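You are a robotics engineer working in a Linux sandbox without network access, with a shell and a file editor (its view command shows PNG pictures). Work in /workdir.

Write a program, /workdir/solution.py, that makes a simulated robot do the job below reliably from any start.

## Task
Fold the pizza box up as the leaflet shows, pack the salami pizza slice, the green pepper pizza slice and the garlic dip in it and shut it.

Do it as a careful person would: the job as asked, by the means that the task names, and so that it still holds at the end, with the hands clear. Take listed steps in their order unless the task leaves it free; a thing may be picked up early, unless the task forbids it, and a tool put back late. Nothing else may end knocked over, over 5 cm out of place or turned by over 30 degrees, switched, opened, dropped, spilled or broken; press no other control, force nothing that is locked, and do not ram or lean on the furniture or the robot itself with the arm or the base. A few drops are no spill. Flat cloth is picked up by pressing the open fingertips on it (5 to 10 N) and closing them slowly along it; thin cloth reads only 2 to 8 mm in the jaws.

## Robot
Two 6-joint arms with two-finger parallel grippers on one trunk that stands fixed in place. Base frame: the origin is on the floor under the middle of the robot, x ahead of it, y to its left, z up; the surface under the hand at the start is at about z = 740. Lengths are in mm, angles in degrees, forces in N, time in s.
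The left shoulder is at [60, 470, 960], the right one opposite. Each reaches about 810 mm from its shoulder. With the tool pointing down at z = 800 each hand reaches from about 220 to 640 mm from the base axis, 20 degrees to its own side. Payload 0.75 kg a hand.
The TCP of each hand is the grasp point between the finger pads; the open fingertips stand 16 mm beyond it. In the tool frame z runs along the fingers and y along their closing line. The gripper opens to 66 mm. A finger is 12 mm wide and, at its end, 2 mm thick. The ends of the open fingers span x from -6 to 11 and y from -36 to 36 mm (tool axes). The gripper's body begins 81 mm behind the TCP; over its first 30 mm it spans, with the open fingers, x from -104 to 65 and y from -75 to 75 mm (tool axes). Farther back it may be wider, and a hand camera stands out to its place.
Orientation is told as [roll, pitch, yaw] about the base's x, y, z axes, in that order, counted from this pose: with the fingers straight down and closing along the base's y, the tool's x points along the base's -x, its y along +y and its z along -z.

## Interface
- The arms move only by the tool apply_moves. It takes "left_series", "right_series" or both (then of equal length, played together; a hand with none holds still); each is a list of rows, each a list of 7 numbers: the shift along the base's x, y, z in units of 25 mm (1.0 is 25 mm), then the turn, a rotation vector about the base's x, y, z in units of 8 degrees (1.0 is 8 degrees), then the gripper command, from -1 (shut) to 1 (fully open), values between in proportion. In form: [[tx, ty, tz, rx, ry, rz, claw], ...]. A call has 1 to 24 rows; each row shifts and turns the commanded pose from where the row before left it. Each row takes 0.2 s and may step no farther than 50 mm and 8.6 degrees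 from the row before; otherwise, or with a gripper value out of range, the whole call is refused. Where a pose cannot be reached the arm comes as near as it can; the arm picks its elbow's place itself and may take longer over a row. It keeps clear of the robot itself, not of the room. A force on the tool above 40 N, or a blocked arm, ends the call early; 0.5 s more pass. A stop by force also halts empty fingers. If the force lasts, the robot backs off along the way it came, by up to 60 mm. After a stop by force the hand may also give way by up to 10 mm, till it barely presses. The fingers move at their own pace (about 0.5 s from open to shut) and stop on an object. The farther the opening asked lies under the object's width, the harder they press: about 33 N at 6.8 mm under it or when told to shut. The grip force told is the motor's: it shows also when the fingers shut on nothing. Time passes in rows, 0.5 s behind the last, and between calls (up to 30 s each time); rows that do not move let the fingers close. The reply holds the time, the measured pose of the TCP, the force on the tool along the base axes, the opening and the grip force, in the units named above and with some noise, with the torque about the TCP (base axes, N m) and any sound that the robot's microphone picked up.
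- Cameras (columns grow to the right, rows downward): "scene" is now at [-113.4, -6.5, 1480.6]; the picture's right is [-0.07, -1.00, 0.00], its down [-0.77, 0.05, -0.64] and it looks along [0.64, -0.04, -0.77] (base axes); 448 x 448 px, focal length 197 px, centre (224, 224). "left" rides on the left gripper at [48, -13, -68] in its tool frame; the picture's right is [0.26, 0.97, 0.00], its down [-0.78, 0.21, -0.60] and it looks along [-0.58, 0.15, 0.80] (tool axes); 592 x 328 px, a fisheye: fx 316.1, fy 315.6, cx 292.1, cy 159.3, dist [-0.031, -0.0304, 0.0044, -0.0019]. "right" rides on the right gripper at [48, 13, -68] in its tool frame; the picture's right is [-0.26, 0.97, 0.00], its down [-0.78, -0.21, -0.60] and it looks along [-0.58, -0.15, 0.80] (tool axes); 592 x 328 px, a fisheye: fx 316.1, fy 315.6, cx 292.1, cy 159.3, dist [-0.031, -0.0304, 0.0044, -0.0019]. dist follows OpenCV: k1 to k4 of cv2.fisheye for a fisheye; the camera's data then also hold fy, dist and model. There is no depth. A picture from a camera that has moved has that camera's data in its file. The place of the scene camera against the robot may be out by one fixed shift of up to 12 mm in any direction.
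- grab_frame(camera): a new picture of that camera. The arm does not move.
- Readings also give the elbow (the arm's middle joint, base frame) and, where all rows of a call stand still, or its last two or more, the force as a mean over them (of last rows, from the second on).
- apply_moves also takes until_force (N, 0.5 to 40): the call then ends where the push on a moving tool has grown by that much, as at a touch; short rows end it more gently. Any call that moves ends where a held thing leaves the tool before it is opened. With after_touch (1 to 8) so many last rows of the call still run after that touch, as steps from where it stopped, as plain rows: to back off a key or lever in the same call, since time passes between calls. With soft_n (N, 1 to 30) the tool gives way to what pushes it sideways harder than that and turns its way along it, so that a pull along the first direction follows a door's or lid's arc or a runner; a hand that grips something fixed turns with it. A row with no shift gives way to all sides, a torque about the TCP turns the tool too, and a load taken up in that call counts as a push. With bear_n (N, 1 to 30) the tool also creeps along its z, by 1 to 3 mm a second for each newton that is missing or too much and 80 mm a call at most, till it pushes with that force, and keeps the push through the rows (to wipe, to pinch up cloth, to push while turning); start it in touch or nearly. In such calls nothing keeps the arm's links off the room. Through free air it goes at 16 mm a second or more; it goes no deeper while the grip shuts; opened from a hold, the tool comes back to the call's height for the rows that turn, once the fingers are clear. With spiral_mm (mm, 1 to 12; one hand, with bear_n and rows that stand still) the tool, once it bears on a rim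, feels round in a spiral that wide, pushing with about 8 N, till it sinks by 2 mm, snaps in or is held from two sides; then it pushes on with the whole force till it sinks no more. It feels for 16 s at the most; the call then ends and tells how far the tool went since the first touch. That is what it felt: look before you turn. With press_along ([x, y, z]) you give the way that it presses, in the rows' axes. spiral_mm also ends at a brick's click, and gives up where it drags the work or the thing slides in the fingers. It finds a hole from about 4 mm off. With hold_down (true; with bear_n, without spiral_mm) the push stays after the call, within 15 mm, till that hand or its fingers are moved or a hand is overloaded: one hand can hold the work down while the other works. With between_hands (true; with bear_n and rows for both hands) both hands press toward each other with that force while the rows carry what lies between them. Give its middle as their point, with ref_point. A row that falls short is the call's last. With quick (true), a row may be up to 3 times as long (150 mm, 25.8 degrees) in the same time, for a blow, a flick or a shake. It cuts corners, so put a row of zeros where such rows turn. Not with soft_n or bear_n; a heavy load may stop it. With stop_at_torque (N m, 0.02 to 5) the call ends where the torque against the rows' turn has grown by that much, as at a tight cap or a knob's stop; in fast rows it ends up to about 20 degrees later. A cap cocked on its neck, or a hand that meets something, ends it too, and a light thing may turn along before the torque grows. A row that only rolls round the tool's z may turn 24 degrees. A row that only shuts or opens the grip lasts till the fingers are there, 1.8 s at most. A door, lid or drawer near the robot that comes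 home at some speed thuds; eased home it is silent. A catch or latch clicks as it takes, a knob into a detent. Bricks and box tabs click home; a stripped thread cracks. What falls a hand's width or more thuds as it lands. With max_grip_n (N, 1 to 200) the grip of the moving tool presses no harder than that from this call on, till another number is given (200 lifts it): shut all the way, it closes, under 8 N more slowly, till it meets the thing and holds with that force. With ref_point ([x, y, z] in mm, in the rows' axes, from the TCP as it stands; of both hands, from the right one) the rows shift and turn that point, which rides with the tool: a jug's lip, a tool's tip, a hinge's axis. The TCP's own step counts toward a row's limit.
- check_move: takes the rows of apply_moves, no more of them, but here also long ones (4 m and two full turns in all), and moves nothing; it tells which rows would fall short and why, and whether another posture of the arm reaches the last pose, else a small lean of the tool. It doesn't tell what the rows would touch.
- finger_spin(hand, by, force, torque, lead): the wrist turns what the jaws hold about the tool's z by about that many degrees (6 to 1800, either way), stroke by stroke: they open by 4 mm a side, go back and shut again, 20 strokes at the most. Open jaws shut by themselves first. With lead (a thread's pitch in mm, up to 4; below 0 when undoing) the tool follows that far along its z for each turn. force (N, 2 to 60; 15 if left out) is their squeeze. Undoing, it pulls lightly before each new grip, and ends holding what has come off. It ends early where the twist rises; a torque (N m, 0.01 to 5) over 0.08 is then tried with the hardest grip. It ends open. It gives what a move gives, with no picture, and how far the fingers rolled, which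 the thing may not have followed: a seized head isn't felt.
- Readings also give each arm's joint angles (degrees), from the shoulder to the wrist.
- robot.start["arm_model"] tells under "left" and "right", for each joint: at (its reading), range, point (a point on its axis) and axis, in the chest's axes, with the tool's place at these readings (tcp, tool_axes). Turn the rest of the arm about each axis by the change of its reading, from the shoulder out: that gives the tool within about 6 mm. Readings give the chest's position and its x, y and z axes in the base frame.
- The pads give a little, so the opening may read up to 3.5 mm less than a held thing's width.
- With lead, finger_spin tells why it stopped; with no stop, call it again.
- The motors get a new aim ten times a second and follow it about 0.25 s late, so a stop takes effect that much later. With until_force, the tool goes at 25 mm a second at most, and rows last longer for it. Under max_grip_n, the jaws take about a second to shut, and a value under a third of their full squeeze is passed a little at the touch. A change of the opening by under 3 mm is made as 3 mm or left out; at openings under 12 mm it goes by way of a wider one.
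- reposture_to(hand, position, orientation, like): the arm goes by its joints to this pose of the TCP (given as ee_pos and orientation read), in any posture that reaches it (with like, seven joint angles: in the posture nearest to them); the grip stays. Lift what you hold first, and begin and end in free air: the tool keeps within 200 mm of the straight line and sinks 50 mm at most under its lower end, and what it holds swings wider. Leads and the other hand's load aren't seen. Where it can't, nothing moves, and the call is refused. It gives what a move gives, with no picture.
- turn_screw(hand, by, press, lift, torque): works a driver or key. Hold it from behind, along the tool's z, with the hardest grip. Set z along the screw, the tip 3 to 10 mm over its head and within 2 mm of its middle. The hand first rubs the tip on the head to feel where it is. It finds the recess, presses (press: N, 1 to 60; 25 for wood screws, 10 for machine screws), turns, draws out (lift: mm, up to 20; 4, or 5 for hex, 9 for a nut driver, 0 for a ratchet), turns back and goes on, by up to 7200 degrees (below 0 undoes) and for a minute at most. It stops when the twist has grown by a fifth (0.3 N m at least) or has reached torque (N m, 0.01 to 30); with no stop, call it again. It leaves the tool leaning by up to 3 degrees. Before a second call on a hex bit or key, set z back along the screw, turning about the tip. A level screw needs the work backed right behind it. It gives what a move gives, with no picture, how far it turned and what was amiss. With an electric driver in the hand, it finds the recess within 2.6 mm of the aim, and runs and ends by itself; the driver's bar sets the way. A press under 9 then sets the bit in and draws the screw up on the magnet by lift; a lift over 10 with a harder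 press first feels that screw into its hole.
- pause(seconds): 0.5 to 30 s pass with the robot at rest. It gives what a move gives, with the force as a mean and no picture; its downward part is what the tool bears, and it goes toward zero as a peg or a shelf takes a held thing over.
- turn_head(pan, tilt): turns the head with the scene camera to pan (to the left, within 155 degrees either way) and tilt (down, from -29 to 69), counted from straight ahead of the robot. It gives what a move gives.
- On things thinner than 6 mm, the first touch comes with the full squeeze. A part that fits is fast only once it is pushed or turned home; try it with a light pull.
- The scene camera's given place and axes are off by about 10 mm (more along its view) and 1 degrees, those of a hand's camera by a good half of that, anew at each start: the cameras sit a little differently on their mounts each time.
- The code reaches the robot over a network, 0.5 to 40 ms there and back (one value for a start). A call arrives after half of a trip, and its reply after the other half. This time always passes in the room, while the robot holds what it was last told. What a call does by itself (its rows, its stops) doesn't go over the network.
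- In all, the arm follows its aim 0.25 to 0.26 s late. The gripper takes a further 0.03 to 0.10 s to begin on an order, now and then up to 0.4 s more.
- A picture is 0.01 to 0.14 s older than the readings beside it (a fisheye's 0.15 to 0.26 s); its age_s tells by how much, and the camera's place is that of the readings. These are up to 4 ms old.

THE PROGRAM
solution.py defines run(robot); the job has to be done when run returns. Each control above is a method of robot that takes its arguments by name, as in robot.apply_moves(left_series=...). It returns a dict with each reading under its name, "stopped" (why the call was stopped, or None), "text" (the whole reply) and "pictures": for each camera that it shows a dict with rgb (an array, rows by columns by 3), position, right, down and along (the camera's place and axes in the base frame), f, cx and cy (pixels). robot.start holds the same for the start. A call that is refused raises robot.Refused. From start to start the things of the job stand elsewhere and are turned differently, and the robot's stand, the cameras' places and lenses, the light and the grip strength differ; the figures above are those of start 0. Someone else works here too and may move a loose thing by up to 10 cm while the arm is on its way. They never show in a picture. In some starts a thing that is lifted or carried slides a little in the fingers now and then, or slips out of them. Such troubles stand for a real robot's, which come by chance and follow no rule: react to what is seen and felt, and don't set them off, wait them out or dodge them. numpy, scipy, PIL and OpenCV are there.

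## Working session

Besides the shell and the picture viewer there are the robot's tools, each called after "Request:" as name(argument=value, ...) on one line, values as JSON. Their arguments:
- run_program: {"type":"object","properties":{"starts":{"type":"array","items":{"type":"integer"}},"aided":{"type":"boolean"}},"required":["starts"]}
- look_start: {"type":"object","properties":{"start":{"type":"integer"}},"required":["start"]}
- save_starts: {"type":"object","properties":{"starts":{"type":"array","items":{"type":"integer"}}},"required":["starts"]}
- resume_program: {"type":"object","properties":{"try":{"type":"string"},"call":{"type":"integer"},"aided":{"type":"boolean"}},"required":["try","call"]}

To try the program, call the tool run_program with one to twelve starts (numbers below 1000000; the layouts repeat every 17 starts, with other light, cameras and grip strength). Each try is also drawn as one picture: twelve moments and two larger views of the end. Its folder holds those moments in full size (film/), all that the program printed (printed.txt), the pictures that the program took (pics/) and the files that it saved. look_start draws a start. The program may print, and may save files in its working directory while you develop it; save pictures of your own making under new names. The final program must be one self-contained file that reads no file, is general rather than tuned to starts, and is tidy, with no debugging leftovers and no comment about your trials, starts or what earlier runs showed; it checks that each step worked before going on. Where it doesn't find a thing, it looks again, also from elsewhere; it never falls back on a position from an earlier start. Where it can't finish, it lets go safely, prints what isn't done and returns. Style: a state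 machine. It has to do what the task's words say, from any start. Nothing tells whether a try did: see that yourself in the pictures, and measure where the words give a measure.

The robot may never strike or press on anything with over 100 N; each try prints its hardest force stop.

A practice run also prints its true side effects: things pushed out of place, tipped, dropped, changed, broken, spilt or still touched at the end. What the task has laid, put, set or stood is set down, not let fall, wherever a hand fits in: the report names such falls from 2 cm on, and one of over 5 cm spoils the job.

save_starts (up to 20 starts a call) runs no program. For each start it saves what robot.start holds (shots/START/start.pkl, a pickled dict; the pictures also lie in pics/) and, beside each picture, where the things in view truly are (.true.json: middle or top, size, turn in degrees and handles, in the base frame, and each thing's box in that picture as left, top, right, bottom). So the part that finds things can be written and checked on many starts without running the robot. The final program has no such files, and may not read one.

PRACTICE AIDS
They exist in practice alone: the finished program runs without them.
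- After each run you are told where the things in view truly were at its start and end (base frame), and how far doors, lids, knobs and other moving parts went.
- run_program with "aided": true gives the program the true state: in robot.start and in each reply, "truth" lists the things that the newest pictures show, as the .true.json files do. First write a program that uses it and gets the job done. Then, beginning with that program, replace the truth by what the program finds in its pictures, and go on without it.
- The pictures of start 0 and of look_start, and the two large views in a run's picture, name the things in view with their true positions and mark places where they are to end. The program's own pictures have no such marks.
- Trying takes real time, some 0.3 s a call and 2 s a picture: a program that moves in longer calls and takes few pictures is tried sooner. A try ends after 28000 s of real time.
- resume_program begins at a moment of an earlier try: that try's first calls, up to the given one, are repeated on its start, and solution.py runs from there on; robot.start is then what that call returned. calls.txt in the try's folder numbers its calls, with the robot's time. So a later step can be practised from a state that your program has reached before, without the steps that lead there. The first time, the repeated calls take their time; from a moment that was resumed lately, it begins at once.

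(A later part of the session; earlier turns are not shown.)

```bash
cd /workdir; cat src/c_est.py src/d_hand.py
```

```text
# ---------------------------------------------------------------- where the hands and the box are

TIP = vec(2.6, 0, 16)
MOUNTS = {hand: (vec(48.5, -12.6 * s, -67.6),
                 np.array([[0.256 * s, 0.967, 0], [-0.776, 0.2055 * s, -0.596], [-0.576, 0.153 * s, 0.803]]))
          for hand, s in SIDE.items()}


def finger_edges(opening):
    """Points on the fingers' silhouette, the edges' directions there, and a point inside each finger."""
    points, directions, inside = [], [], []
    for s in (1, -1):
        w = s * opening / 2
        for start, way, steps in ((vec(-2.3, w, 16), vec(-0.356, 0.1 * s, -1), np.arange(2, 40, 2.0)),
                                  (vec(7.6, w + 1.89 * s, 16), vec(0.202, 0.442 * s, -1), np.arange(2, 20, 1.0)),
                                  (vec(-2.3, w, 16), vec(1, 0, 0), np.arange(1.5, 9, 0.7))):
            points += [start + step * way for step in steps]
            directions += [way] * len(steps)
            inside += [vec(4, w + 2 * s, 5)] * len(steps)
    return np.array(points), np.array(directions), np.array(inside)


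def image_normals(view, points, directions, inside):
    at = view.project(points)
    along = unit(view.project(points + 0.1 * directions) - at)
    normals = np.c_[along[:, 1], -along[:, 0]]
    return at, normals * np.sign(((at - view.project(inside)) * normals).sum(1))[:, None]


def mount_from_fingers(hand, view, opening):
    """Place and axes of a hand's camera in the tool frame, from the dark fingers in its picture."""
    place, axes = MOUNTS[hand]
    u, _, vt = np.linalg.svd(axes)
    points, directions, inside = finger_edges(opening)

    def mounted(x):
        view.place, view.axes = place + x[:3], u @ vt @ rot(x[3:]).T
        return view

    _, normals = image_normals(mounted(np.zeros(6)), points, directions, inside)
    shifts = np.stack(np.meshgrid(*[np.arange(-16.5, 17, 1.5)] * 3), -1).reshape(-1, 3)
    at = view.project(points[None] - shifts[:, None])
    soft = cv2.GaussianBlur(np.minimum(view.light, 130), (0, 0), 2.5)
    contrast = (sample(soft, at + 3 * normals) - sample(soft, at - 3 * normals)) * view.shows(at, 5)
    x = np.r_[shifts[contrast.mean(1).argmax()], 0, 0, 0]
    for reach in (6, 4, 2):
        at, normals = image_normals(mounted(x), points, directions, inside)
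        steps = np.arange(-reach - 1, reach + 1.01, 0.25)
        line = sample(view.light, at[:, None] + normals[:, None] * steps[:, None])
        rise = line[:, 8:] - line[:, :-8]
        found = (rise.max(1) > 15) & view.shows(at, reach + 2)
        edge = at + normals * steps[4:-4][rise.argmax(1)][:, None]
        x = least_squares(lambda y: np.r_[((mounted(y).project(points) - edge) * normals).sum(1) * found,
                                          y[:3] / 10, y[3:]], x, loss='cauchy', f_scale=0.7).x
    return mounted(x).place, view.axes


class Belief:
    """A Kalman filter over the arms' joint errors, the camera mounts, the box's pose and its creases."""

    OFFSETS = {'left': slice(0, 6), 'right': slice(18, 24)}
    SLACK = {'left': slice(6, 12), 'right': slice(24, 30)}
    MOUNT = {'left': slice(12, 18), 'right': slice(30, 36)}
    POSE, ANGLES = slice(36, 40), slice(40, 54)
    SLACK_SPREAD = vec(0.15, 0.15, 0.2, 0.35, 0.45, 0.25)

    def __init__(self):
        self.x = np.zeros(54)
        self.x[39] = TABLE
        self.cov = np.diag(np.r_[np.zeros(36), 1, 1, 1, 1.5, np.full(14, 0.1)] ** 2)
        self.mounts, self.last_joints = {}, {}
        for hand in SIDE:
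            q = inverse(hand, vec(400, 200 * SIDE[hand], 800), DOWNWARD)
            J = np.array([forward(hand, q + d)[0] - forward(hand, q)[0] for d in np.eye(6)]).T
            prior = np.diag(vec(2.5, 1.5, 2, 5, 3, 5) ** -2) + J.T @ J / 7.0 ** 2
            self.cov[self.OFFSETS[hand], self.OFFSETS[hand]] = np.linalg.inv(prior)
            self.cov[self.SLACK[hand], self.SLACK[hand]] = np.diag(self.SLACK_SPREAD ** 2)
            self.cov[self.MOUNT[hand], self.MOUNT[hand]] = np.diag(vec(0.4, 0.4, 2.0, 0.5, 0.5, 0.5) ** 2)

    def joint_error(self, hand, x=None):
        x = self.x if x is None else x
        return x[self.OFFSETS[hand]] + x[self.SLACK[hand]]

    def aim_camera(self, view, hand, q, x):
        p, R = forward(hand, q + self.joint_error(hand, x))
        place, axes = self.mounts[hand]
        shift, swing = x[self.MOUNT[hand]][:3], rot(x[self.MOUNT[hand]][3:])
        place = TIP + swing @ (place - TIP) + vec(shift[0], shift[1], 0) + shift[2] * unit(place - TIP)
        view.place, view.axes = p + R @ place, axes @ swing.T @ R.T

    def frames(self, x=None):
        x = self.x if x is None else x
        return panel_frames(x[self.POSE], x[self.ANGLES])

    def direction(self, local):
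        return rot_z(self.x[38]) @ local

    def place(self, local):
        return self.x[[36, 37, 39]] + self.direction(local)

    def local(self, point):
        return (point - self.x[[36, 37, 39]]) @ rot_z(self.x[38])

    def panel(self, name, **changes):
        """Rotation and origin of a panel, with some creases at other angles than they have."""
        angles = [changes.get(crease, self.angle(crease)) for crease in CREASES]
        turns, origins = panel_frames(self.x[self.POSE], angles)
        k = list(PANELS).index(name)
        return turns[k], origins[k]

    def angle(self, crease):
        return self.x[40 + CREASES.index(crease)]

    def spread(self, crease):
        k = 40 + CREASES.index(crease)
        return math.sqrt(self.cov[k, k])

    def assume(self, index, value, spread):
        self.x[index] = value
        self.cov[index, :] = self.cov[:, index] = 0
        self.cov[index, index] = spread ** 2

    def expect(self, crease, angle, spread):
        self.assume(40 + CREASES.index(crease), angle, spread)

    def loosen(self, mm, degrees):
        self.cov[[36, 37, 38], [36, 37, 38]] += vec(mm, mm, degrees) ** 2

    def forget_slack(self, hand, q):
        """The play in the gears settles anew as the joints turn."""
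        keep = math.exp(-norm(q - self.last_joints.get(hand, q)) / 25 - 0.05)
        part = self.SLACK[hand]
        self.x[part] *= keep
        self.cov[part, :] *= keep
        self.cov[:, part] *= keep
        self.cov[part, part] += np.diag(self.SLACK_SPREAD ** 2) * (1 - keep ** 2)
        self.last_joints[hand] = q

    def silhouette(self, view, x):
        """The outline samples that should show against the table: owners, points on the panels, pixels, normals."""
        turns, origins = frames = self.frames(x)
        R = turns[EDGE_OWNERS]
        points = np.einsum('nij,nj->ni', R, EDGE_POINTS) + origins[EDGE_OWNERS]
        outward = np.einsum('nij,nj->ni', R, EDGE_NORMALS)
        at, normals = image_normals(view, points, np.cross(outward, R[:, :, 2]), points - outward)
        face = np.sign(((view.project(points + R[:, :, 2]) - at) * normals).sum(1)) * HALF_CARD
        at = view.project(points + R[:, :, 2] * face[:, None])
        keep = view.shows(at, -60) & (unit(points - view.place) @ view.axes[2] > 0.3)
        for gap in (1.5, 5):
            rays = view.rays(at + gap * normals)
            keep &= np.isinf(card_depths(frames, view.place, rays).min(0)) & (rays[:, 2] < -0.05)
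        return EDGE_OWNERS[keep], (EDGE_POINTS + UP * face[:, None])[keep], at[keep], normals[keep]

    def linearise(self, view, hand, q, x, basis):
        """The silhouette at x, and how its pixels move along each column of the basis."""
        self.aim_camera(view, hand, q, x)
        owners, local, at, normals = self.silhouette(view, x)
        motion = np.zeros((len(at), 2, basis.shape[1]))
        for k, column in enumerate(basis.T):
            y = x + 0.01 * column
            self.aim_camera(view, hand, q, y)
            turns, origins = self.frames(y)
            motion[:, :, k] = (view.project(np.einsum('nij,nj->ni', turns[owners], local) + origins[owners]) - at) * 100
        self.aim_camera(view, hand, q, x)
        return owners, at, normals, motion

    def observe(self, view, hand, q):
        """Fit the card's outline to a hand's picture; returns the share of it that was found and its size."""
        self.forget_slack(hand, q)
        values, vectors = np.linalg.eigh(self.cov)
        root = vectors * np.sqrt(np.maximum(values, 1e-12))
        card = card_mask(view)
        z = self.search(view, hand, q, root, card)
        for reach in (12, 7, 4, 3):
            owners, at, normals, motion = self.linearise(view, hand, q, self.x + root @ z, root)
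            found, miss, telling = find_edges(view, card, at, normals, reach)
            J = np.einsum('ni,nik->nk', normals, motion)[found]
            step = np.zeros(len(z))
            for _ in range(6):
                weight = 0.35 / (1 + ((miss[found] - J @ step) / (reach / 3)) ** 2) / (reach / 3) ** 2
                information = np.eye(len(z)) + J.T @ (J * weight[:, None])
                step = np.linalg.solve(information, J.T @ (weight * miss[found]) - z)
            z = z + step
        agree = np.zeros(len(at), bool)
        agree[found] = abs(miss[found] - J @ step) < 1.8
        fit = Fit(self.x + root @ z, root @ np.linalg.inv(information) @ root.T, owners, agree, telling, norm(z))
        self.aim_camera(view, hand, q, fit.x)
        return fit

    def search(self, view, hand, q, root, card):
        """Coarse search of the whole prior for the state that puts card inside the outline and table outside."""
        random = np.random.default_rng(0)
        z, spread = np.zeros(len(root)), np.eye(len(root))
        for _ in range(4):
            _, at, normals, motion = self.linearise(view, hand, q, self.x + root @ z, root)
            if len(at) < 10:
                break
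            at, normals, motion, start = at[::2], normals[::2], motion[::2], z
            for _ in range(3):
                steps = random.standard_normal((400, len(z))) @ spread.T + z - start
                moved = at + np.einsum('nik,mk->mni', motion, steps)
                blur = float(np.clip(np.median(((moved - at) * normals).sum(2).std(0)) / 2, 2, 14))
                soft = cv2.GaussianBlur(card, (0, 0), blur)
                score = (sample(soft, moved - blur * normals) - sample(soft, moved + blur * normals)).sum(1)
                best = steps[np.argsort(0.5 * ((steps + start) ** 2).sum(1) - score)[:40]]
                z = start + best.mean(0)
                spread = np.linalg.cholesky(0.8 * np.cov(best.T) + 0.25 * spread @ spread.T)
        return z

    def accept(self, fit):
        self.x, self.cov = fit.x, fit.cov


class Fit:
    """The outcome of laying the box's outline over one picture."""

    def __init__(self, x, cov, owners, agree, telling, surprise):
        self.x, self.cov, self.surprise = x, cov, surprise
        self.owners, self.agree, self.telling = owners, agree, telling | agree
        self.count = int(agree.sum())
        self.share = self.count / max(1, self.telling.sum())


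def card_mask(view):
    """+1 on brown card, -1 on the green table, 0 where the picture is too dark or neither."""
    mask = np.clip((view.warmth + 0.01) / 0.05, -1, 1)
    return (mask * np.clip((view.light - 55) / 25, 0, 1)).astype(np.float32)


def find_edges(view, card, at, normals, reach):
    """Along each normal: whether card gives way to table, how far off, and whether the picture could tell."""
    steps = np.arange(-reach - 2, reach + 2.1, 0.5)
    line = at[:, None] + normals[:, None] * steps[:, None]
    warmth, kind = sample(view.warmth, line), sample(card, line)
    drop = warmth[:, 2:-6] - warmth[:, 6:-2]
    drop[(kind[:, :-8] < 0.2) | (kind[:, 8:] > -0.2)] = 0
    best = drop.argmax(1)
    near = np.clip(best[:, None] + np.arange(-2, 3), 0, drop.shape[1] - 1)
    weight = np.take_along_axis(drop, near, 1).clip(0) ** 2 + 1e-12
    miss = (steps[4:-4][near] * weight).sum(1) / weight.sum(1)
    seen = view.shows(at)
    return (drop.max(1) > 0.03) & seen, miss, seen & (abs(kind[:, [0, -1]]).min(1) > 0.5)


# ---------------------------------------------------------------- moving a hand

PLAY = vec(0.26, 0.65, 0.4, 0.15, 0.2, 0.25)
STIFFNESS = vec(72, 290, 225, 115, 125, 30)
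UNBORNE = vec(13.1, 4.6, 2.6)
NO_FORCE = np.zeros(3)


class Trouble(Exception):
    """A step did not go as it should."""


class Hand:
    """One arm. Moves are asked for where things truly are; joint errors, sag and play are made up for."""

    def __init__(self, robot, belief, name):
        self.robot, self.belief, self.name = robot, belief, name
        self.reply, self.queue = robot.start, []
        self.width = self.opening()
        self.restart()

    def restart(self):
        q = self.joints()
        self.told = q + self.give(q, TIP, NO_FORCE)
        self.rest = self.told.copy()
        self.aim, self.force, self.at = self.pose(), NO_FORCE, TIP

    def reading(self, what):
        return self.reply[self.name + '_' + what]

    def opening(self):
        return self.reading('opening')

    def joints(self):
        rough = np.array(self.reading('joint angles'), float)[[0, 1, 3, 4, 5, 6]]
        q = inverse(self.name, np.array(self.reading('ee_pos'), float), from_rpy(self.reading('orientation')), rough)
        return q if q is not None and abs(q - rough).max() < 1 else rough

    def pose(self):
        return forward(self.name, self.joints() + self.belief.joint_error(self.name))

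    def point(self, at=None):
        p, R = self.pose()
        return p + R @ (self.at if at is None else at)

    def goal(self, at=None):
        return self.aim[0] + self.aim[1] @ (self.at if at is None else at)

    def solve(self, p, R):
        q = inverse(self.name, p, R, self.told)
        if q is None or (q < JOINT_LOW).any() or (q > JOINT_HIGH).any():
            raise Trouble('the %s hand cannot reach %s' % (self.name, p.round()))
        return q

    def ease(self, poses, at=TIP):
        """How many degrees the joints stay from their limits along these poses; negative if they cannot follow."""
        least, last = 40.0, None
        for point, R in poses:
            q = inverse(self.name, point - R @ at, R, (0, 0, 90, 0, 90, 0) if last is None else last)
            if q is None or (last is not None and abs(q - last).max() > 100) or (point - R @ at)[0] < 250:
                return -50.0
            least, last = min(least, *(q - JOINT_LOW), *(JOINT_HIGH - q), q[2] - 16, q[4] - 12), q
        return least

    def give(self, q, at, force):
        """How far the soft joints must be commanded past q to bear the arm and to push with this force."""
        def work(joints):
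            elbow, wrist, p, R = links(self.name, joints)
            return ((p + R @ at) @ force + UNBORNE @ vec(elbow[2], wrist[2], p[2])) / 1000
        torque = (np.array([work(q + 0.1 * d) for d in np.eye(6)]) - work(q)) / math.radians(0.1)
        return np.degrees(torque / STIFFNESS)

    def add_row(self, q, width, force):
        self.aim, self.width, self.force = forward(self.name, q), width, force
        want = q - self.belief.joint_error(self.name) + self.give(q, self.at, force)
        change = want - self.rest
        told = np.where(abs(change) > 0.04, want + PLAY * np.sign(change), self.told)
        told[2] = max(told[2], 13.0)
        (p0, R0), (p1, R1) = forward(self.name, self.told), forward(self.name, told)
        self.told, self.rest = told, np.clip(self.rest, told - PLAY, told + PLAY)
        row = np.r_[(p1 - p0) / 25, rotvec(R1 @ R0.T) / 8]
        parts = int(max(norm(row[:3]) / 1.95, norm(row[3:]) / 1.06)) + 1
        self.queue += [[float(v) for v in row / parts] + [float(np.clip(width / 33 - 1, -1, 1))]] * parts

    def move(self, point=None, R=None, at=None, width=None, force=NO_FORCE, rows=1, step=30.0, turn=6.0):
        """Queue a straight move of the tool point `at`."""
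        self.at = self.at if at is None else at
        start, R0, width0, force0 = self.goal(), self.aim[1], self.width, self.force
        way = np.zeros(3) if point is None else point - start
        swing = np.zeros(3) if R is None else rotvec(R @ R0.T)
        width = width0 if width is None else width
        rows = max(rows, math.ceil(norm(way) / step), math.ceil(norm(swing) / turn))
        for t in np.arange(1, rows + 1) / rows:
            Rt = rot(swing * t) @ R0
            self.add_row(self.solve(start + way * t - Rt @ self.at, Rt), width0 + (width - width0) * t,
                         force0 + (force - force0) * t)
        return self

    def swing(self, point, R, at=TIP, width=None):
        """Queue a move that is straight in the joints."""
        self.at = at
        q0, q1 = self.solve(*self.aim), self.solve(point - R @ at, R)
        (p0, R0), (p1, R1) = self.aim, forward(self.name, q1)
        rows = math.ceil(max(norm(p1 - p0) / 38, norm(rotvec(R1 @ R0.T)) / 7, abs(q1 - q0).max() / 8, 1))
        for t in np.arange(1, rows + 1) / rows:
            self.add_row(q0 + (q1 - q0) * t, self.width if width is None else width, NO_FORCE)
        return self

    def travel(self, point, R, at=TIP, width=None, height=75.0):
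        """Queue a way to this pose that first rises to a height over the table and comes down from above."""
        level = TABLE + height
        if self.goal(TIP)[2] < level - 2:
            self.move(np.r_[self.goal(TIP)[:2], level], at=TIP)
        self.swing(np.r_[point[:2], max(point[2], level)], R, at, width)
        return self.move(point) if point[2] < level else self

    def run(self, free=False, **options):
        """Play the queued rows. `free` says that they end clear of everything, so the drift can be measured."""
        rows, self.queue = self.queue, []
        for k in range(0, len(rows), 24):
            self.reply = self.robot.apply_moves(**{self.name + '_series': rows[k:k + 24]}, **options)
            if self.reply['stopped']:
                self.restart()
                raise Trouble(self.reply['stopped'])
            if 'out of reach' in self.reply['text']:
                self.restart()
                raise Trouble('the %s hand fell short' % self.name)
        if free:
            q = self.joints()
            drift = q + self.give(q, TIP, NO_FORCE) - self.rest
            self.told, self.rest = self.told + drift, self.rest + drift
        return self

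    def attempt(self, **options):
        """Like run, for moves whose outcome is looked at afterwards; a stop only ends them early."""
        try:
            self.run(**options)
        except Trouble as stop:
            print('stopped:', str(stop)[:60])
            return False
        return True

    def settle(self, within=2.0):
        """Finish a move in free air close to its goal."""
        self.run()
        for _ in range(3):
            miss = norm(self.point() - self.goal())
            if miss < within:
                break
            self.run(free=True).move().run()
            if miss > 6 and norm(self.point() - self.goal()) > 0.8 * miss:
                self.restart()
                raise Trouble('the %s hand is held up' % self.name)
        return self

    def picture(self):
        self.queue += [[0.0] * 6 + [float(np.clip(self.width / 33 - 1, -1, 1))]]
        self.run()
        view = View(self.robot.grab_frame(camera=self.name)['pictures'][self.name])
        if self.name not in self.belief.mounts:
            self.belief.mounts[self.name] = mount_from_fingers(self.name, view, self.opening())
        self.belief.aim_camera(view, self.name, self.joints(), self.belief.x)
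        return view
```

```bash
cd /workdir; cat src/e_flap.py src/f_tray.py
```

```text
# ---------------------------------------------------------------- folding a flap whose parent lies on the table

CARD_GRIP = 24
EDGE_GRIP = 16
MOST_TILT = 42
PIN_FORCE = 24


def fingertip(width, side):
    return vec(2.6, side * width / 2, 16)


class Flap:
    """The moves of one hand on one flap. Places are given outward from the crease and up from the table."""

    SHAPES = {'side+': ((86.5, 0), 49), 'side-': ((-86.5, 0), 49), 'top': ((0, -140.5), 55),
              'wing+': ((82, 240), 40), 'wing-': ((-82, 240), 40), 'flap': ((0, 313.6), 40)}

    def __init__(self, belief, hand, name, station=0.0):
        self.belief, self.hand, self.name = belief, hand, name
        self.lever = 23
        self.out = vec(*PANELS[name][2], 0)
        self.axis = np.cross(self.out, UP)
        middle, self.length = self.SHAPES[name]
        self.middle = vec(*middle, 0) + station * abs(self.axis)
        toward = (shoulder(hand.name) - self.place(0, 0)) * vec(1, 1, 0)
        camera = self.axis * (1 if belief.direction(self.axis) @ toward > 0 else -1)
        self.upright = np.column_stack([camera, np.cross(camera, UP), -UP])
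        self.outer = float(np.sign(self.upright[:, 1] @ self.out))

    def angle(self):
        return self.belief.angle(self.name)

    def place(self, out, up):
        return self.belief.place(self.middle + self.out * out + UP * up)

    def along(self, angle, distance, off=0.0):
        """A point of the flap at this angle; `off` is counted toward its outer face."""
        return self.place(distance * cos(angle) + off * sin(angle), HALF_CARD + distance * sin(angle) - off * cos(angle))

    def tilted(self, inward):
        return self.belief.direction(rot(self.axis * inward) @ self.upright)

    def push(self, down, inward=0.0):
        return -down * UP - inward * self.belief.direction(self.out)

    def edge(self, angle):
        return vec(self.length * cos(angle) + HALF_CARD * sin(angle),
                   HALF_CARD + self.length * sin(angle) - HALF_CARD * cos(angle))

    def hover(self):
        return self.place(15, 80), self.tilted(0)

    def pinch_flat(self):
        """The outer fingertip feels for the edge on the table, the inner one comes down to pin the card."""
        hand, length = self.hand, self.length
        width = min(66, length + 17)
        outer = fingertip(width, self.outer)
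        hand.move(self.place(length + 5, 7), self.tilted(-5), at=outer, width=width).settle()
        hand.move(self.place(length + 4, 0), force=self.push(2), rows=2)
        hand.move(self.place(length - 1, 0), force=self.push(2), rows=2)
        hand.move(R=self.tilted(-4.3), force=self.push(PIN_FORCE - 2), rows=2).run()
        for tilt, less in ((-3.3, 3), (-2.7, 6.2), (-2.1, 9.4)):
            hand.move(self.place(length - 1, max(0, 3 + (width - 3) * sin(tilt))), self.tilted(tilt),
                      at=fingertip(max(width - less, width - 6), self.outer), width=width - less, force=self.push(PIN_FORCE, 6))
        hand.run(max_grip_n=EDGE_GRIP)
        return hand.opening() + 1.5 - length

    def crack(self):
        """The outer finger bears on the flat flap's edge and rolls it up round the inner fingertip."""
        hand, length = self.hand, self.length
        width = min(66, length + 17)
        outer, inside = fingertip(width, self.outer), width - length
        hand.move(self.place(length + 6, 7), self.tilted(-6), at=outer, width=width).settle()
        hand.move(self.place(length + 5, 0), force=self.push(2), rows=2)
        hand.move(self.place(length, 0), force=self.push(3, 13), rows=4)
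        hand.move(R=self.tilted(-4), force=self.push(8, 13))
        hand.move(R=self.tilted(-2.6), force=self.push(18, 13), rows=2).run()
        self.note('pinch')
        for angle in (4, 8, 13, 19, 26, 33, 40, 46, 52):
            span = self.edge(angle) + vec(inside, -3)
            tilt = math.degrees(math.atan2(span[1], span[0]))
            if tilt < MOST_TILT + 2:
                hand.move(self.place(-inside, 3), self.tilted(tilt), at=fingertip(norm(span), -self.outer), width=norm(span) - 3,
                          force=self.push(18, 11))
                if angle in (8, 19):
                    hand.attempt(max_grip_n=EDGE_GRIP)
                    self.note('t%.0f' % tilt)
        hand.attempt(max_grip_n=EDGE_GRIP)
        self.note('top')
        self.let_go(MOST_TILT)

    def let_go(self, tilt):
        hand, width = self.hand, self.hand.opening()
        pin = hand.point(fingertip(width, -self.outer))
        for k in (1, 2, 3, 4):
            wide = width + (66 - width) * k / 4
            hand.move(pin + max(0, k - 2) * 3 * UP, self.tilted(tilt * (1 - k / 4)), at=fingertip(wide, -self.outer),
                      width=wide, force=self.push(max(0, 15 - 5 * k)), turn=8)
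        hand.move(hand.goal() + 55 * UP).attempt()

    def pinch_raised(self):
        """The inner fingertip pins the card, then the outer finger closes on the flap's raised edge."""
        hand, (out, up) = self.hand, self.edge(self.angle())
        inside, clear = min(62 - out + 0.1 * up, self.length + 3), min(59 - max(out, 0), self.length + 3)
        pin, width = fingertip(66, -self.outer), inside + out - 0.1 * up
        hand.move(self.place(-clear, up + 10), self.tilted(-1), at=pin, width=66).settle()
        hand.move(self.place(-clear, 9)).move(self.place(-inside, 8)).settle()
        hand.move(self.place(-inside, 2), force=self.push(3), rows=2).move(force=self.push(3))
        hand.move(self.place(-inside, 3), force=self.push(PIN_FORCE - 2), rows=2)
        hand.move(self.place(-inside, 3), at=fingertip(width, -self.outer), width=width - (5 if up < 35 else 2),
                  force=self.push(PIN_FORCE, 4), rows=3)
        hand.run(max_grip_n=EDGE_GRIP)
        return inside

    def path(self, inside, start, end):
        """Angles of the flap, with the tilt and the opening that bring it there while the inner tip stays put."""
        first, steps = max(0.0, self.edge(start)[1] - 3), []
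        for angle in np.arange(start + 1, end + 1):
            height = min(first, max(self.length - self.lever, first - 0.45 * (angle - start)))
            span = self.edge(angle) + vec(inside, -3)
            tilt = math.degrees(math.atan2(span[1], span[0]) - math.asin(min(1, height / norm(span))))
            tilt = float(np.clip(tilt, 0, MOST_TILT))
            width = span @ vec(cos(tilt), sin(tilt)) - 0.1 * height
            if angle > 90 + tilt or (steps and steps[-1][0] > 90 + steps[-1][1]):
                span = self.edge(angle) - height * vec(cos(angle), sin(angle)) + vec(inside, -3)
                tilt, width = math.degrees(math.atan2(span[1], span[0])), norm(span)
                if tilt > MOST_TILT or (self.edge(angle) + vec(inside, -3)) @ vec(cos(tilt), sin(tilt)) < 1:
                    break
            steps.append((angle, tilt, width))
            if tilt >= MOST_TILT and angle - tilt < 40:
                break
        return steps

    def sweep(self, end, hold=0.0):
        """Pin the card with the inner fingertip and bend the flap with the outer finger, toward this angle."""
        hand, start = self.hand, self.angle()
        inside = self.pinch_flat() if start < 4 else self.pinch_raised()
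        self.note('pinch')
        pin = self.place(-inside, 3) if start >= 4 else hand.goal(fingertip(hand.opening(), -self.outer))
        pin[2] = self.place(0, 3)[2]
        steps, last = self.path(inside, start, end), (start, 0, hand.opening())
        grip = EDGE_GRIP if start < 50 else CARD_GRIP
        for step in steps:
            angle, tilt, width = step
            if step is steps[-1] or abs(tilt - last[1]) > 5 or last[2] - width > 3.5 or angle - last[0] > 9:
                wedged = float(np.clip((55 - angle + tilt) / 13, 0, 1))
                hand.move(pin, self.tilted(tilt), at=fingertip(width - 1, -self.outer),
                          width=max(0, width - 4 - 12 * wedged) if width > 16 else 0,
                          force=self.push(PIN_FORCE, 3 + 3 * wedged))
                last = step
                if tilt >= MOST_TILT and len(hand.queue) >= 3 and step is not steps[-1]:
                    if not hand.attempt(max_grip_n=grip) or hand.opening() > width + 3:
                        break
                    grip = CARD_GRIP
        if hand.queue:
            hand.attempt(max_grip_n=grip)
        self.note('top%.0f/%.0f/%.0f' % last)
        if hold and last[0] > 120 and hand.opening() < last[2] + 5:
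            if not hand.force.any():
                hand.move(force=self.push(12), rows=2).attempt()
            for _ in range(math.ceil(hold / 30)):
                hand.reply = hand.robot.pause(seconds=hold / math.ceil(hold / 30))
            self.note('held')
        self.let_go(last[1])
        return last[0]

    def press_over(self, end, hold):
        """While the other hand holds the card, the outer fingertip bends the standing flap over to this angle."""
        hand, start, lever = self.hand, self.angle(), self.length - 9
        tip = fingertip(66, self.outer)

        def lean_on(angle, force):
            hand.move(self.along(angle, lever, HALF_CARD), force=self.push(2 - force * cos(angle), force * sin(angle)))

        clear = self.edge(start)[0] + 9
        hand.move(self.place(clear, self.length + 15), self.tilted(-4), at=tip, width=66).settle()
        hand.move(self.place(clear, lever * sin(start))).settle()
        for angle in np.linspace(start, end, int((end - start) / 7) + 2):
            force = min(6.0, (angle - start) / 9) + (min(8.0, (angle - 130) / 2) if angle > 130 else 0)
            lean_on(angle, force)
        hand.attempt()
        self.note('over')
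        for _ in range(4):
            point = self.belief.local(hand.point()) - self.middle
            short = end + 2 - math.degrees(math.atan2(point[2] - HALF_CARD, point @ self.out)) % 360
            if short < 2 or force > 24:
                break
            force += min(5.0, short / 4 + 1)
            lean_on(end, force)
            hand.move(force=hand.force).attempt()
            self.note('more')
        hand.reply = hand.robot.pause(seconds=hold)
        self.note('held')
        for angle in np.linspace(end, 85, 5)[1:]:
            hand.move(self.along(angle, lever, HALF_CARD))
        hand.move(self.place(15, lever)).move(self.place(15, self.length + 25)).attempt()




# ---------------------------------------------------------------- ears and the front wall

def axes_from(fingers, closing):
    """Tool axes with the fingers pointing one way and closing along another."""
    closing = unit(closing - (closing @ fingers) * fingers)
    return np.column_stack([np.cross(closing, fingers), closing, fingers])


def either_way(hand, poses):
    """The poses, or the same with the hand turned round, whichever suits the arm better."""
    return max(poses, [(p, R @ rot_z(180)) for p, R in poses], key=hand.ease)


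def pin(belief, hand, spot, force, least=20):
    """Press the card to the table with a shut hand that leans toward its own shoulder."""
    point = belief.place(vec(*spot, 3))
    back = unit((shoulder(hand.name) - point) * vec(1, 1, 0))
    for lean in range(least, 46, 5):
        R = axes_from(-UP * cos(lean) - back * sin(lean), np.cross(back, UP))
        if hand.ease([(point, R), (point + 75 * UP, R)]) > 10:
            break
    hand.travel(point + 8 * UP, R, width=0).settle(3)
    hand.move(point - UP, force=-3 * UP, rows=2).move(point, force=-force * UP, rows=2).run()


def ear_poses(belief, name, angles):
    side, end = (1 if '+' in name else -1), (1 if 'back' in name else -1)
    poses = []
    for angle in angles:
        R, origin = belief.panel(name, **{name: angle})
        poses.append((origin + R @ vec(side * 118, end * 123, 0), axes_from(-side * R[:, 0], R[:, 2])))
    return poses


def fold_ear(belief, hand, name, angle, hold):
    start = belief.angle(name)
    there, back = np.linspace(start, angle, int(abs(angle - start) / 8) + 2), np.linspace(angle, 0.58 * angle, 8)[1:]
    poses = either_way(hand, ear_poses(belief, name, np.r_[there, back]))
    point, R = poses[0]
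    hand.travel(point - 32 * R[:, 2], R, width=30).settle().move(point).settle()
    hand.move(width=0, rows=4).attempt(max_grip_n=CARD_GRIP)
    hand.note('ear')
    for point, R in poses[1:len(there)]:
        hand.move(point, R, turn=8.2)
    hand.attempt()
    hand.reply = hand.robot.pause(seconds=hold)
    hand.note('turned')
    for point, R in poses[len(there):]:
        hand.move(point, R, turn=8.2)
    hand.move(width=22, rows=2).move(point - 32 * R[:, 2]).attempt()


def take_wall(belief, hand, motion):
    """Grip a side wall by its faces where the arm can best follow a motion of the box; returns the hand's poses.

    `motion` gives, for the wall on either side, the rotations and origins that the box is to go through.
    """
    options = []
    for name, s in (('side+', 1), ('side-', -1)):
        turn, origin = belief.panel(name)
        for v in (0, -40, 40):
            spot = belief.local(origin + turn @ vec(s * 115, v, 0))
            for lean in (0, -20, 20):
                held = rot_z(-belief.x[38]) @ axes_from(turn @ vec(-s * cos(lean), sin(lean), 0), turn[:, 2])
                options.append(either_way(hand, [(place + R @ spot, R @ held) for R, place in motion(s)]))
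    poses = max(options, key=lambda option: min(25, hand.ease(option)))
    point, R = poses[0]
    hand.travel(point - 40 * R[:, 2], R, width=40, height=90).settle().move(point).settle()
    hand.move(width=0, rows=4).attempt(max_grip_n=CARD_GRIP)
    return poses


def leave_wall(hand):
    hand.move(width=40, rows=3).move(hand.goal() - 50 * hand.aim[1][:, 2]).attempt()


def carry(belief, hand, stops):
    """Slide the box by a side wall through these poses."""
    stops = [belief.x[36:39].copy()] + stops
    way = stops[:1] + [a + (b - a) * t for a, b in zip(stops, stops[1:])
                       for t in np.linspace(0, 1, int(max(norm((b - a)[:2]) / 22, abs(b - a)[2] / 5.5)) + 2)[1:]]
    for point, R in take_wall(belief, hand, lambda s: [(rot_z(yaw), vec(x, y, belief.x[39])) for x, y, yaw in way])[1:]:
        hand.move(point, R, turn=8)
    hand.move(rows=2).attempt()
    leave_wall(hand)
    belief.x[36:39] = stops[-1]
    belief.loosen(6, 3)


class Front:
    """The moves of one hand on the front wall, its top strip and the inner wall."""

    def __init__(self, belief, hand):
        self.belief, self.hand = belief, hand
        self.inward = belief.direction(vec(0, 1, 0))
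        keys = [((-200, 2), 18), ((-165, 25), 35), ((-110, 70), 35), ((-60, 53), 35), ((-80, 25), 25), ((-88, 15), 0)]
        options = [belief.direction(axes_from(vec(sin(lean), 0, -cos(lean)), vec(0, way, 0)))
                   for lean in (0, -7, 7, -14, 14, -21, 21, -28, 28) for way in (1, -1)]
        self.upright = max(options, key=lambda R: min(12, hand.ease(
            [(belief.place(vec(0, *spot)), rot(belief.direction(vec(outward, 0, 0))) @ R) for spot, outward in keys])))
        self.inner = np.sign(self.upright[:, 1] @ self.inward)

    def lean(self, outward):
        return rot(self.belief.direction(vec(outward, 0, 0))) @ self.upright

    def touch(self, front, top, inner, lever, off=HALF_CARD):
        turn, origin = self.belief.panel('inner', front=front, top=top, inner=inner)
        return origin + turn @ vec(0, -147.5 - lever, -off)

    def push(self, inward, down):
        return inward * self.inward - down * UP

    def angles(self):
        return vec(*[self.belief.angle(name) for name in ('front', 'top', 'inner')])

    def hold_down(self, helper):
        """The other hand reaches between the ears and presses the front wall to the table."""
        point = self.belief.place(vec(0, -110, 3))
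        fingers = -self.inward * sin(35) - UP * cos(35)
        R = axes_from(fingers, np.cross(UP, self.inward))
        R = R if R[2, 0] > 0 else R @ rot_z(180)
        helper.travel(point + 8 * UP - 4 * self.inward, R, width=0, height=90).settle(3)
        helper.move(point - UP, force=-3 * UP, rows=2).move(point, force=self.push(-4, 24), rows=2).run()

    def lift_edge(self, force):
        """The shut fingers bear on the flat plate's edge and lift it, until the crease of the top strip gives."""
        hand = self.hand
        edge = self.touch(0, 0, 0, 45.5, 0)
        hand.travel(edge - 9 * self.inward + 7 * UP, self.lean(18), at=fingertip(4, self.inner), width=0).settle()
        hand.move(edge - 8 * self.inward - UP, force=self.push(0, 2), rows=2)
        hand.move(edge - UP, force=self.push(force, 3), rows=4).move(force=self.push(force, 2)).run()
        hand.note('edge')
        for angle in (2, 5, 10, 16, 23, 30, 38, 46, 55, 64):
            across = min(5, angle / 3 + 1)
            hand.move(self.touch(0, angle, 0, 45.5, 0), rows=2,
                      force=self.push(force * cos(angle) + across * sin(angle), force * sin(angle) - across * cos(angle)))
            if angle in (16, 30, 46, 64):
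                hand.run()
                hand.note('lift%d' % angle)
        hand.move(hand.goal() + 20 * UP - 20 * self.inward, rows=2).move(hand.goal() + 20 * UP).run()

    def bend_top(self):
        """The shut fingers go under the raised plate and stand it up."""
        hand, start = self.hand, self.angles()
        slope = start.sum()
        lever = 45.5 - min(22, (self.belief.local(self.touch(*start, 45.5))[2] - 3) / 1.1)
        under = self.touch(*start, lever, 4)
        under[2] = self.belief.x[39] + 3
        hand.travel(self.touch(*start, 58) * vec(1, 1, 0) + (under[2] + 5) * UP, self.lean(25), at=fingertip(4, self.inner), width=0).settle()
        hand.move(under, rows=2).run()
        hand.note('under')
        for angle in np.linspace(slope + 10, 90, 6):
            hand.move(self.touch(0, angle - start[2], start[2], max(24, lever - (angle - slope) / 5)), self.lean(25 + 10 * min(1, angle / 60)),
                      force=self.push(6 * sin(angle), -5 * cos(angle)), rows=2).run()
            hand.note('bend%d' % angle)
        hand.move(hand.goal() - 45 * self.inward, rows=3).run()

    def roll(self):
        """The inner finger raises the wall and rolls the inner wall over the ears and down; the outer one backs the wall."""
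        hand, start = self.hand, self.angles()
        hand.travel(self.touch(*start, 30, 3) - 28 * self.inward, self.lean(35), at=fingertip(4, self.inner), width=0).settle()
        hand.move(self.touch(*start, 30, 3))
        for front, top, inner, width in ((8, 42, 5, 0), (18, 48, 8, 20), (32, 52, 9, 40), (50, 58, 10, 44), (68, 66, 11, 44), (84, 78, 12, 44)):
            push = 5 + front / 25
            slant = front + top + inner - 90 - max(0, 40 - front) / 2
            hand.move(self.touch(front, top, inner + start[2], 30), at=fingertip(width + 4, self.inner), width=width,
                      force=self.push(push * cos(slant), push * sin(slant)), rows=2)
            if front in (18, 50, 68, 84):
                hand.attempt(max_grip_n=200)
                hand.note('up %.0f,%.0f' % tuple(self.belief.local(hand.goal())[1:]))
        for fold, height, inward, down in ((14, 27, 2, 11), (30, 23, 2, 12), (45, 21, 2, 11), (60, 19, 2, 10), (75, 18, 3, 9), (90, 17, 3, 9)):
            foot = self.belief.place(vec(0, -93, height))
            span = self.touch(90, 90, fold, 32) - foot
            tilt = max(0, math.degrees(math.atan2(span[2], span @ self.inward)))
            hand.move(foot, self.lean(tilt), at=fingertip(norm(span), -self.inner), width=max(0, norm(span) - 4),
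                      force=self.push(inward, down), rows=2).attempt()
            hand.note('in%d t%.0f' % (fold, tilt))
        hand.move(width=0, rows=3, force=self.push(2, 10)).move(force=hand.force, rows=2).attempt()
        hand.note('squeezed')
        hand.move(at=TIP, width=30, rows=2).move(hand.goal() + 60 * UP).attempt()
```

```bash
cd /workdir; cat dev/aid.py; cat dev/mk.sh; cat dev/e35.py; sed -n '/def tip_up/,$p' dev/f_tray_041.py
```

```text
import pickle
np.set_printoptions(precision=1,suppress=True,linewidth=220)
NAMES={'right side':'side+','left side':'side-','right front ear':'front ear+','left front ear':'front ear-','right back ear':'back ear+','left back ear':'back ear-','front wall':'front','wall top':'top','inner wall':'inner','back wall':'back','lid':'lid','right lid wing':'wing+','left lid wing':'wing-','lid flap':'flap'}
def ab(k): return ''.join(w[0] for w in k.split()[:-1])+(k.split()[-1][0] if ' ' in k else k[:2])+(k[-1] if k[-1] in '+-' else '')
class Logged:
    def __init__(s, robot):
        s._r = robot; s.start = robot.start; s.Refused = robot.Refused; s.log = [('start', {}, robot.start)]; s.T={}; s.now={}; s._up(robot.start)
    def _up(s,r):
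        t=r.get('truth'); t=(t['things'] if isinstance(t,dict) else t) or []
        s.now={NAMES.get(x['name'].replace('pizza box ',''),x['name']):x for x in t}; s.T.update(s.now)
    def __getattr__(s, name):
        f = getattr(s._r, name)
        def g(**kw):
            r = f(**kw)
            if r.get('sound') or 'click' in r['text'] or 'thud' in r['text']: print('SOUND',r.get('sound') or r['text'][-150:])
            s.log.append((name, kw, r)); s._up(r); return r
        return g
    def note(s, *a): s.log.append(('note', a, {}))
    def ang(s,n): return s.T[n]['now']
    def state(s):
        b=s.now.get('pizza box')
        return ('%.0f,%.0f,%.0f y%.0f t%.0f '%(*b['centre'],b['yaw'],b.get('tilt',0)) if b else '')+' '.join('%s=%.0f'%(ab(k),s.now[k]['now']) for k in CREASES if k in s.now and abs(s.now[k]['now'])>1.5)
    def save(s):
        with open('log.pkl', 'wb') as f: pickle.dump(s.log, f)
class Lab:
    def __init__(s, robot):
        s.r=robot; s.B=Belief(); s.L=Hand(robot,s.B,'left'); s.R=Hand(robot,s.B,'right')
        if 'pizza box' in robot.T: s.sync(12,3)
    def sync(s,mm=6,deg=1.5,pose=True):
        b=s.r.T['pizza box']
        if pose: s.B.assume(36,b['centre'][0],mm); s.B.assume(37,b['centre'][1],mm); s.B.assume(38,b['yaw'],deg)
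        for k in CREASES:
            if k in s.r.T: s.B.expect(k,s.r.T[k]['now'],0.3 if k in s.r.now else 3)
    def W(s,u,v,z): x=s.B.x; return vec(x[36],x[37],x[39])+rot_z(x[38])@vec(u,v,z)
    def D(s,u,v,z): return rot_z(s.B.x[38])@vec(u,v,z)
    def local(s,p): return (p-s.W(0,0,0))@rot_z(s.B.x[38])
    def O(s,yaw,tilt=(0,0,0)): return rot_z(s.B.x[38])@rot(tilt)@rot_z(yaw)@DOWNWARD
    def look(s,H,loose=0,quiet=True):
        v=H.picture(); s.sync(pose=False); s.B.loosen(loose,loose/4); s.r.note('belief',H.name,H.joints(),s.B.x.copy(),s.B.cov.copy(),dict(s.B.mounts)); f=s.B.observe(v,H.name,H.joints())
        if f.share>0.5 and f.count>15: s.B.accept(f)
        else: quiet=False
        H.aim=H.pose()
        if not quiet: print('look',H.name,f.count,'%.2f %.1f'%(f.share,f.surprise),s.B.x[36:40])
        return v
    def rep(s,H,tag):
        Rb=rot_z(s.B.x[38]); print(tag,s.local(H.point()).round(),'e',((H.point()-H.goal())@Rb).round(),'F',(np.array(H.reading('wrist_force'))@Rb).round(),'o%.0f/%.0f'%(H.opening(),H.reading('finger_force')),s.r.state())
    def ckpt(s,name):
        n=s.r.base+len([x for x in s.r.log if x[0] not in('note','start')])
        d={k:v for k,v in s.__dict__.items() if k not in ('r','L','R','B')}; d['_B']=s.B.__dict__
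        hs={h.name:{k:v for k,v in h.__dict__.items() if k not in('robot','belief','reply')} for h in (s.L,s.R)}
        pickle.dump((d,hs,s.r.T,n),open('ck_%s.pkl'%name,'wb')); print('CK',name,n)
    def load(s,path):
        d,hs,T,n=pickle.load(open('/workdir/runs/'+path,'rb')); s.B.__dict__.update(d.pop('_B')); s.__dict__.update(d); s.r.base=n; T.update(s.r.T); s.r.T=T
        for h in (s.L,s.R): h.__dict__.update(hs[h.name]); h.belief=s.B
def run(robot):
    L = Logged(robot); L.base=0
    try: main(Lab(L))
    except Trouble as e: print('TROUBLE',e,L.state())
    except Exception:
        import traceback; print(''.join(traceback.format_exc().splitlines(True)[-7:]))
    finally: L.save()
VERBOSE=True
def _note(f,tag):
    A=f.hand; B=f.belief; w=A.opening(); r=A.robot
    loc=lambda s:B.local(A.point(fingertip(w,s)))-f.middle
    i,o=loc(-f.outer),loc(f.outer); th=r.ang(f.name)+(r.ang('inner')*1000 if f.name=='top' and r.ang('inner')>1 else 0); F=np.array(A.reading('wrist_force'))
    if VERBOSE: print('%s i%.0f,%.0f o%.0f,%.0f F%.0f,%.0f w%.0f/%.0f a%s'%(tag,i@f.out,i[2],o@f.out,o[2],F[2],F@B.direction(f.out),w,A.reading('finger_force'),'%.0f'%r.ang(f.name)+('/%.0f'%r.ang('inner') if f.name=='top' else '')),end=' | ')
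Flap.note=_note
def see(X,H,quiet=True):
    v=H.picture(); b=X.r.T['pizza box']; B=X.B
    d=vec(*b['centre'][:2],b['yaw'])-B.x[36:39]; d[2]=wrap(d[2]); old=getattr(X,'off',None)
    if old is None: X.sync(8,2)
    else:
        d+=old; d[2]=wrap(d[2]); B.x[36:39]+=d; B.loosen(1.5,0.7)
    X.sync(pose=False); X.r.note('belief',H.name,H.joints(),B.x.copy(),B.cov.copy(),dict(B.mounts)); f=B.observe(v,H.name,H.joints())
    if f.share>0.5 and f.count>15: B.accept(f)
    else: quiet=False
    X.off=B.x[36:39]-vec(*b['centre'][:2],b['yaw']); X.off[2]=wrap(X.off[2]); H.aim=H.pose()
    if not quiet: print('look',H.name,f.count,'%.2f %.1f'%(f.share,f.surprise),X.off,B.x[39].round(1))
def over(X,f):
    H=f.hand
    H.travel(*f.hover(),width=66).run(True); see(X,H)
def drag(X,H,at,to):
    B=X.B; R=rot_z(20)@DOWNWARD; p=B.place(vec(*at,0)); d=vec(to[0]-B.x[36],to[1]-B.x[37],0)
    H.travel(p+10*UP,R,width=0).settle(); H.move(p+3*UP,force=-10*UP,rows=3).move(p+3*UP+d,force=-10*UP+4*unit(d),step=15).move(p+d+3*UP,force=-10*UP).move(p+d+70*UP).run(True)
def survey(X,H,spots):
    for u,v,yaw in spots:
        H.travel(X.B.place(vec(u,v,130)),X.O(yaw),width=66).run(True); see(X,H,False)
def fold(X,f,goal=85,home=None,most=8,end=170,hold=0):
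    for k in range(most):
        over(X,f); a=f.angle()
        if k: print('RES',X.r.state())
        if a>goal: break
        if home is not None and abs(X.B.x[36]-home[0])>30: drag(X,f.hand,(0,0),home); over(X,f)
        if a<4: f.crack()
        else: f.sweep(end,hold)
def _hnote(H,tag):
    B=H.belief; F=np.array(H.reading('wrist_force'))@rot_z(B.x[38])
    if VERBOSE: print(tag,'p%.0f,%.0f,%.0f'%tuple(B.local(H.point())),'F%.0f,%.0f,%.0f'%tuple(F),'w%.0f/%.0f'%(H.opening(),H.reading('finger_force')),H.robot.state())
Hand.note=_hnote

def peek(X,H,u,v,z=120,yaw=None,quiet=True):
    p=X.B.place(vec(u,v,z)); back=unit((shoulder(H.name)-p)*vec(1,1,0))
    for lean in range(0,46,5):
        R=axes_from(-UP*cos(lean)-back*sin(lean),np.cross(back,UP))
        if yaw is not None: R=R@rot_z(yaw)
        if H.ease([(p,R)])>8: break
    H.travel(p,R,width=66).run(True); see(X,H,quiet)
def park(X,H):
    H.travel(vec(330,330*SIDE[H.name],900),rot_z(-20*SIDE[H.name])@DOWNWARD,height=110).run(True)
#!/bin/bash
cd /workdir; cat src/a_geom.py src/b_box.py src/c_est.py src/d_hand.py src/e_flap.py src/f_tray.py dev/aid.py "$@" > solution.py; python3 -m py_compile solution.py
def main(X):
    X.load('039_start15/ck_j.pkl'); A=X.R; B=X.B; L=X.L
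    A.move(A.goal()+70*UP).run(True)
    L.move(L.goal()+60*UP+vec(0,60,0)).run(True)
    carry(B,A,[vec(410,-130,-180)])
    peek(X,A,0,-60); peek(X,L,0,-260,130)
    F=Front(B,L); print(F.upright.round(2)[:,[0,2]].T*100)
    F.hold_down(A); A.note('hold'); peek(X,L,0,-240,100); X.ckpt('k')
    Front(B,L).lift_edge(13); peek(X,L,0,-240,100); print(X.r.state()); X.ckpt('l')
    if B.angle('top')+B.angle('inner')<8: return
    Front(B,L).bend_top(); peek(X,L,0,-240,100); print(X.r.state()); X.ckpt('m')
    if B.angle('top')<25: return
    A.move(A.goal()+20*UP).move(A.goal()+60*UP+60*B.direction(vec(0,1,0))).run(True); pin(B,A,(0,45),24,10); peek(X,L,0,-220,110);  X.ckpt('n')
    Front(B,L).roll(); peek(X,L,0,-170,130); print(X.r.state()); X.ckpt('o')
def tip_up(belief, hand):
    """Lift one side of the blank off the table; returns the pose that lays it down again."""
    def rolled(s):
        turns = [rot_z(belief.x[38]) @ rot_y(-s * angle) for angle in (0, 8)]
        return [(R, belief.place(vec(-s * 105, 0, 0)) + R @ vec(s * 105, 0, 0)) for R in turns]
    down, up = take_wall(belief, hand, rolled)
    hand.move(*up, rows=3).run()
    return down


class Front:
    """The moves of one hand on the front wall, its top strip and the inner wall."""

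    def __init__(self, belief, hand):
        self.belief, self.hand = belief, hand
        self.inward = belief.direction(vec(0, 1, 0))
        keys = [((-205, 2), 35), ((-110, 80), 35), ((-160, 40), 45), ((-93, 80), 45), ((-60, 53), 45), ((-80, 25), 25), ((-88, 15), 0)]
        options = [belief.direction(axes_from(vec(sin(lean), 0, -cos(lean)), vec(0, way, 0)))
                   for lean in (0, -7, 7, -14, 14, -21, 21, -28, 28) for way in (1, -1)]
        self.upright = max(options, key=lambda R: min(12, hand.ease(
            [(belief.place(vec(0, *spot)), rot(belief.direction(vec(outward, 0, 0))) @ R) for spot, outward in keys])))
        self.inner = np.sign(self.upright[:, 1] @ self.inward)

    def lean(self, outward):
        return rot(self.belief.direction(vec(outward, 0, 0))) @ self.upright

    def touch(self, front, top, inner, lever, off=HALF_CARD):
        turn, origin = self.belief.panel('inner', front=front, top=top, inner=inner)
        return origin + turn @ vec(0, -147.5 - lever, -off)

    def push(self, inward, down):
        return inward * self.inward - down * UP

    def stand_up(self, helper):
        hand, corner = self.hand, fingertip(4, self.inner)
        under = self.touch(0, 0, 0, 30, -2.5)
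        hand.travel(under - 30 * self.inward + 8 * UP, self.lean(35), at=corner, width=0).settle(3)
        down = tip_up(self.belief, helper)
        hand.move(under - 26 * self.inward).settle().move(under, rows=2).run()
        hand.note('under')
        helper.move(*down, rows=3)
        leave_wall(helper)
        helper.picture()
        hand.note('down')
        pin(self.belief, helper, (0, 35), 24, 10)
        hand.note('pinned')
        for front in (6, 12, 20, 28, 36, 45, 54, 63, 72, 80):
            hand.move(self.touch(front, 0, 0, 28), force=self.push(3 * sin(front), -3 * cos(front)), rows=2 if front < 30 else 1)
            if front in (12, 20, 28, 54, 80):
                hand.run()
                hand.note('lift%d' % front)
        for front in (70, 55, 40, 30):
            hand.move(self.touch(front, 0, 0, 28))
        hand.move(hand.goal() - 45 * self.inward).run()

    def roll(self):
        hand, tip = self.hand, fingertip(54, self.inner)
        start = [self.belief.angle(name) for name in ('front', 'top', 'inner')]
        under = self.touch(*start, 26, 8)
        hand.travel(under - 45 * self.inward + 10 * UP, self.lean(45), at=tip, width=50, height=90).move(under).settle()
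        for t in (0.25, 0.5, 0.75, 1):
            hand.move(self.touch(start[0] + (86 - start[0]) * t, start[1], start[2], 24), force=self.push(4 * t, 0))
        hand.run()
        hand.note('up')
        for top, inward, down in ((5, 9, 2), (15, 13, 5), (30, 12, 7), (45, 9, 8), (60, 6, 9), (75, 3, 10), (90, 2, 11)):
            hand.move(self.touch(89, top, 0, 24), self.lean(45), at=fingertip(54, self.inner), width=50, force=self.push(inward, down), rows=2)
            if top in (15, 45, 90):
                hand.attempt(max_grip_n=200)
                hand.note('top%d' % top)
        for fold, lever, height, inward, down in ((5, 28, 28, 2, 14), (15, 30, 26, 2, 16), (30, 32, 24, 2, 14), (45, 33, 22, 2, 12),
                                                  (60, 34, 20, 3, 10), (75, 34, 18, 4, 8), (90, 34, 17, 4, 8)):
            foot = self.belief.place(vec(0, -93, height))
            span = self.touch(90, 90, fold, lever) - foot
            tilt = max(0, math.degrees(math.atan2(span[2], span @ self.inward)))
            hand.move(foot, self.lean(tilt), at=fingertip(norm(span), -self.inner), width=max(0, norm(span) - (2 if fold < 40 else 6)),
                      force=self.push(inward, down), rows=2)
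            if fold in (15, 45, 75):
                hand.attempt(max_grip_n=200)
                hand.note('in%d' % fold)
        hand.move(width=0, rows=3, force=self.push(2, 10)).move(force=hand.force, rows=2).attempt()
        hand.note('squeezed')
        hand.move(at=TIP, width=30, rows=2).move(hand.goal() + 60 * UP).attempt()
```

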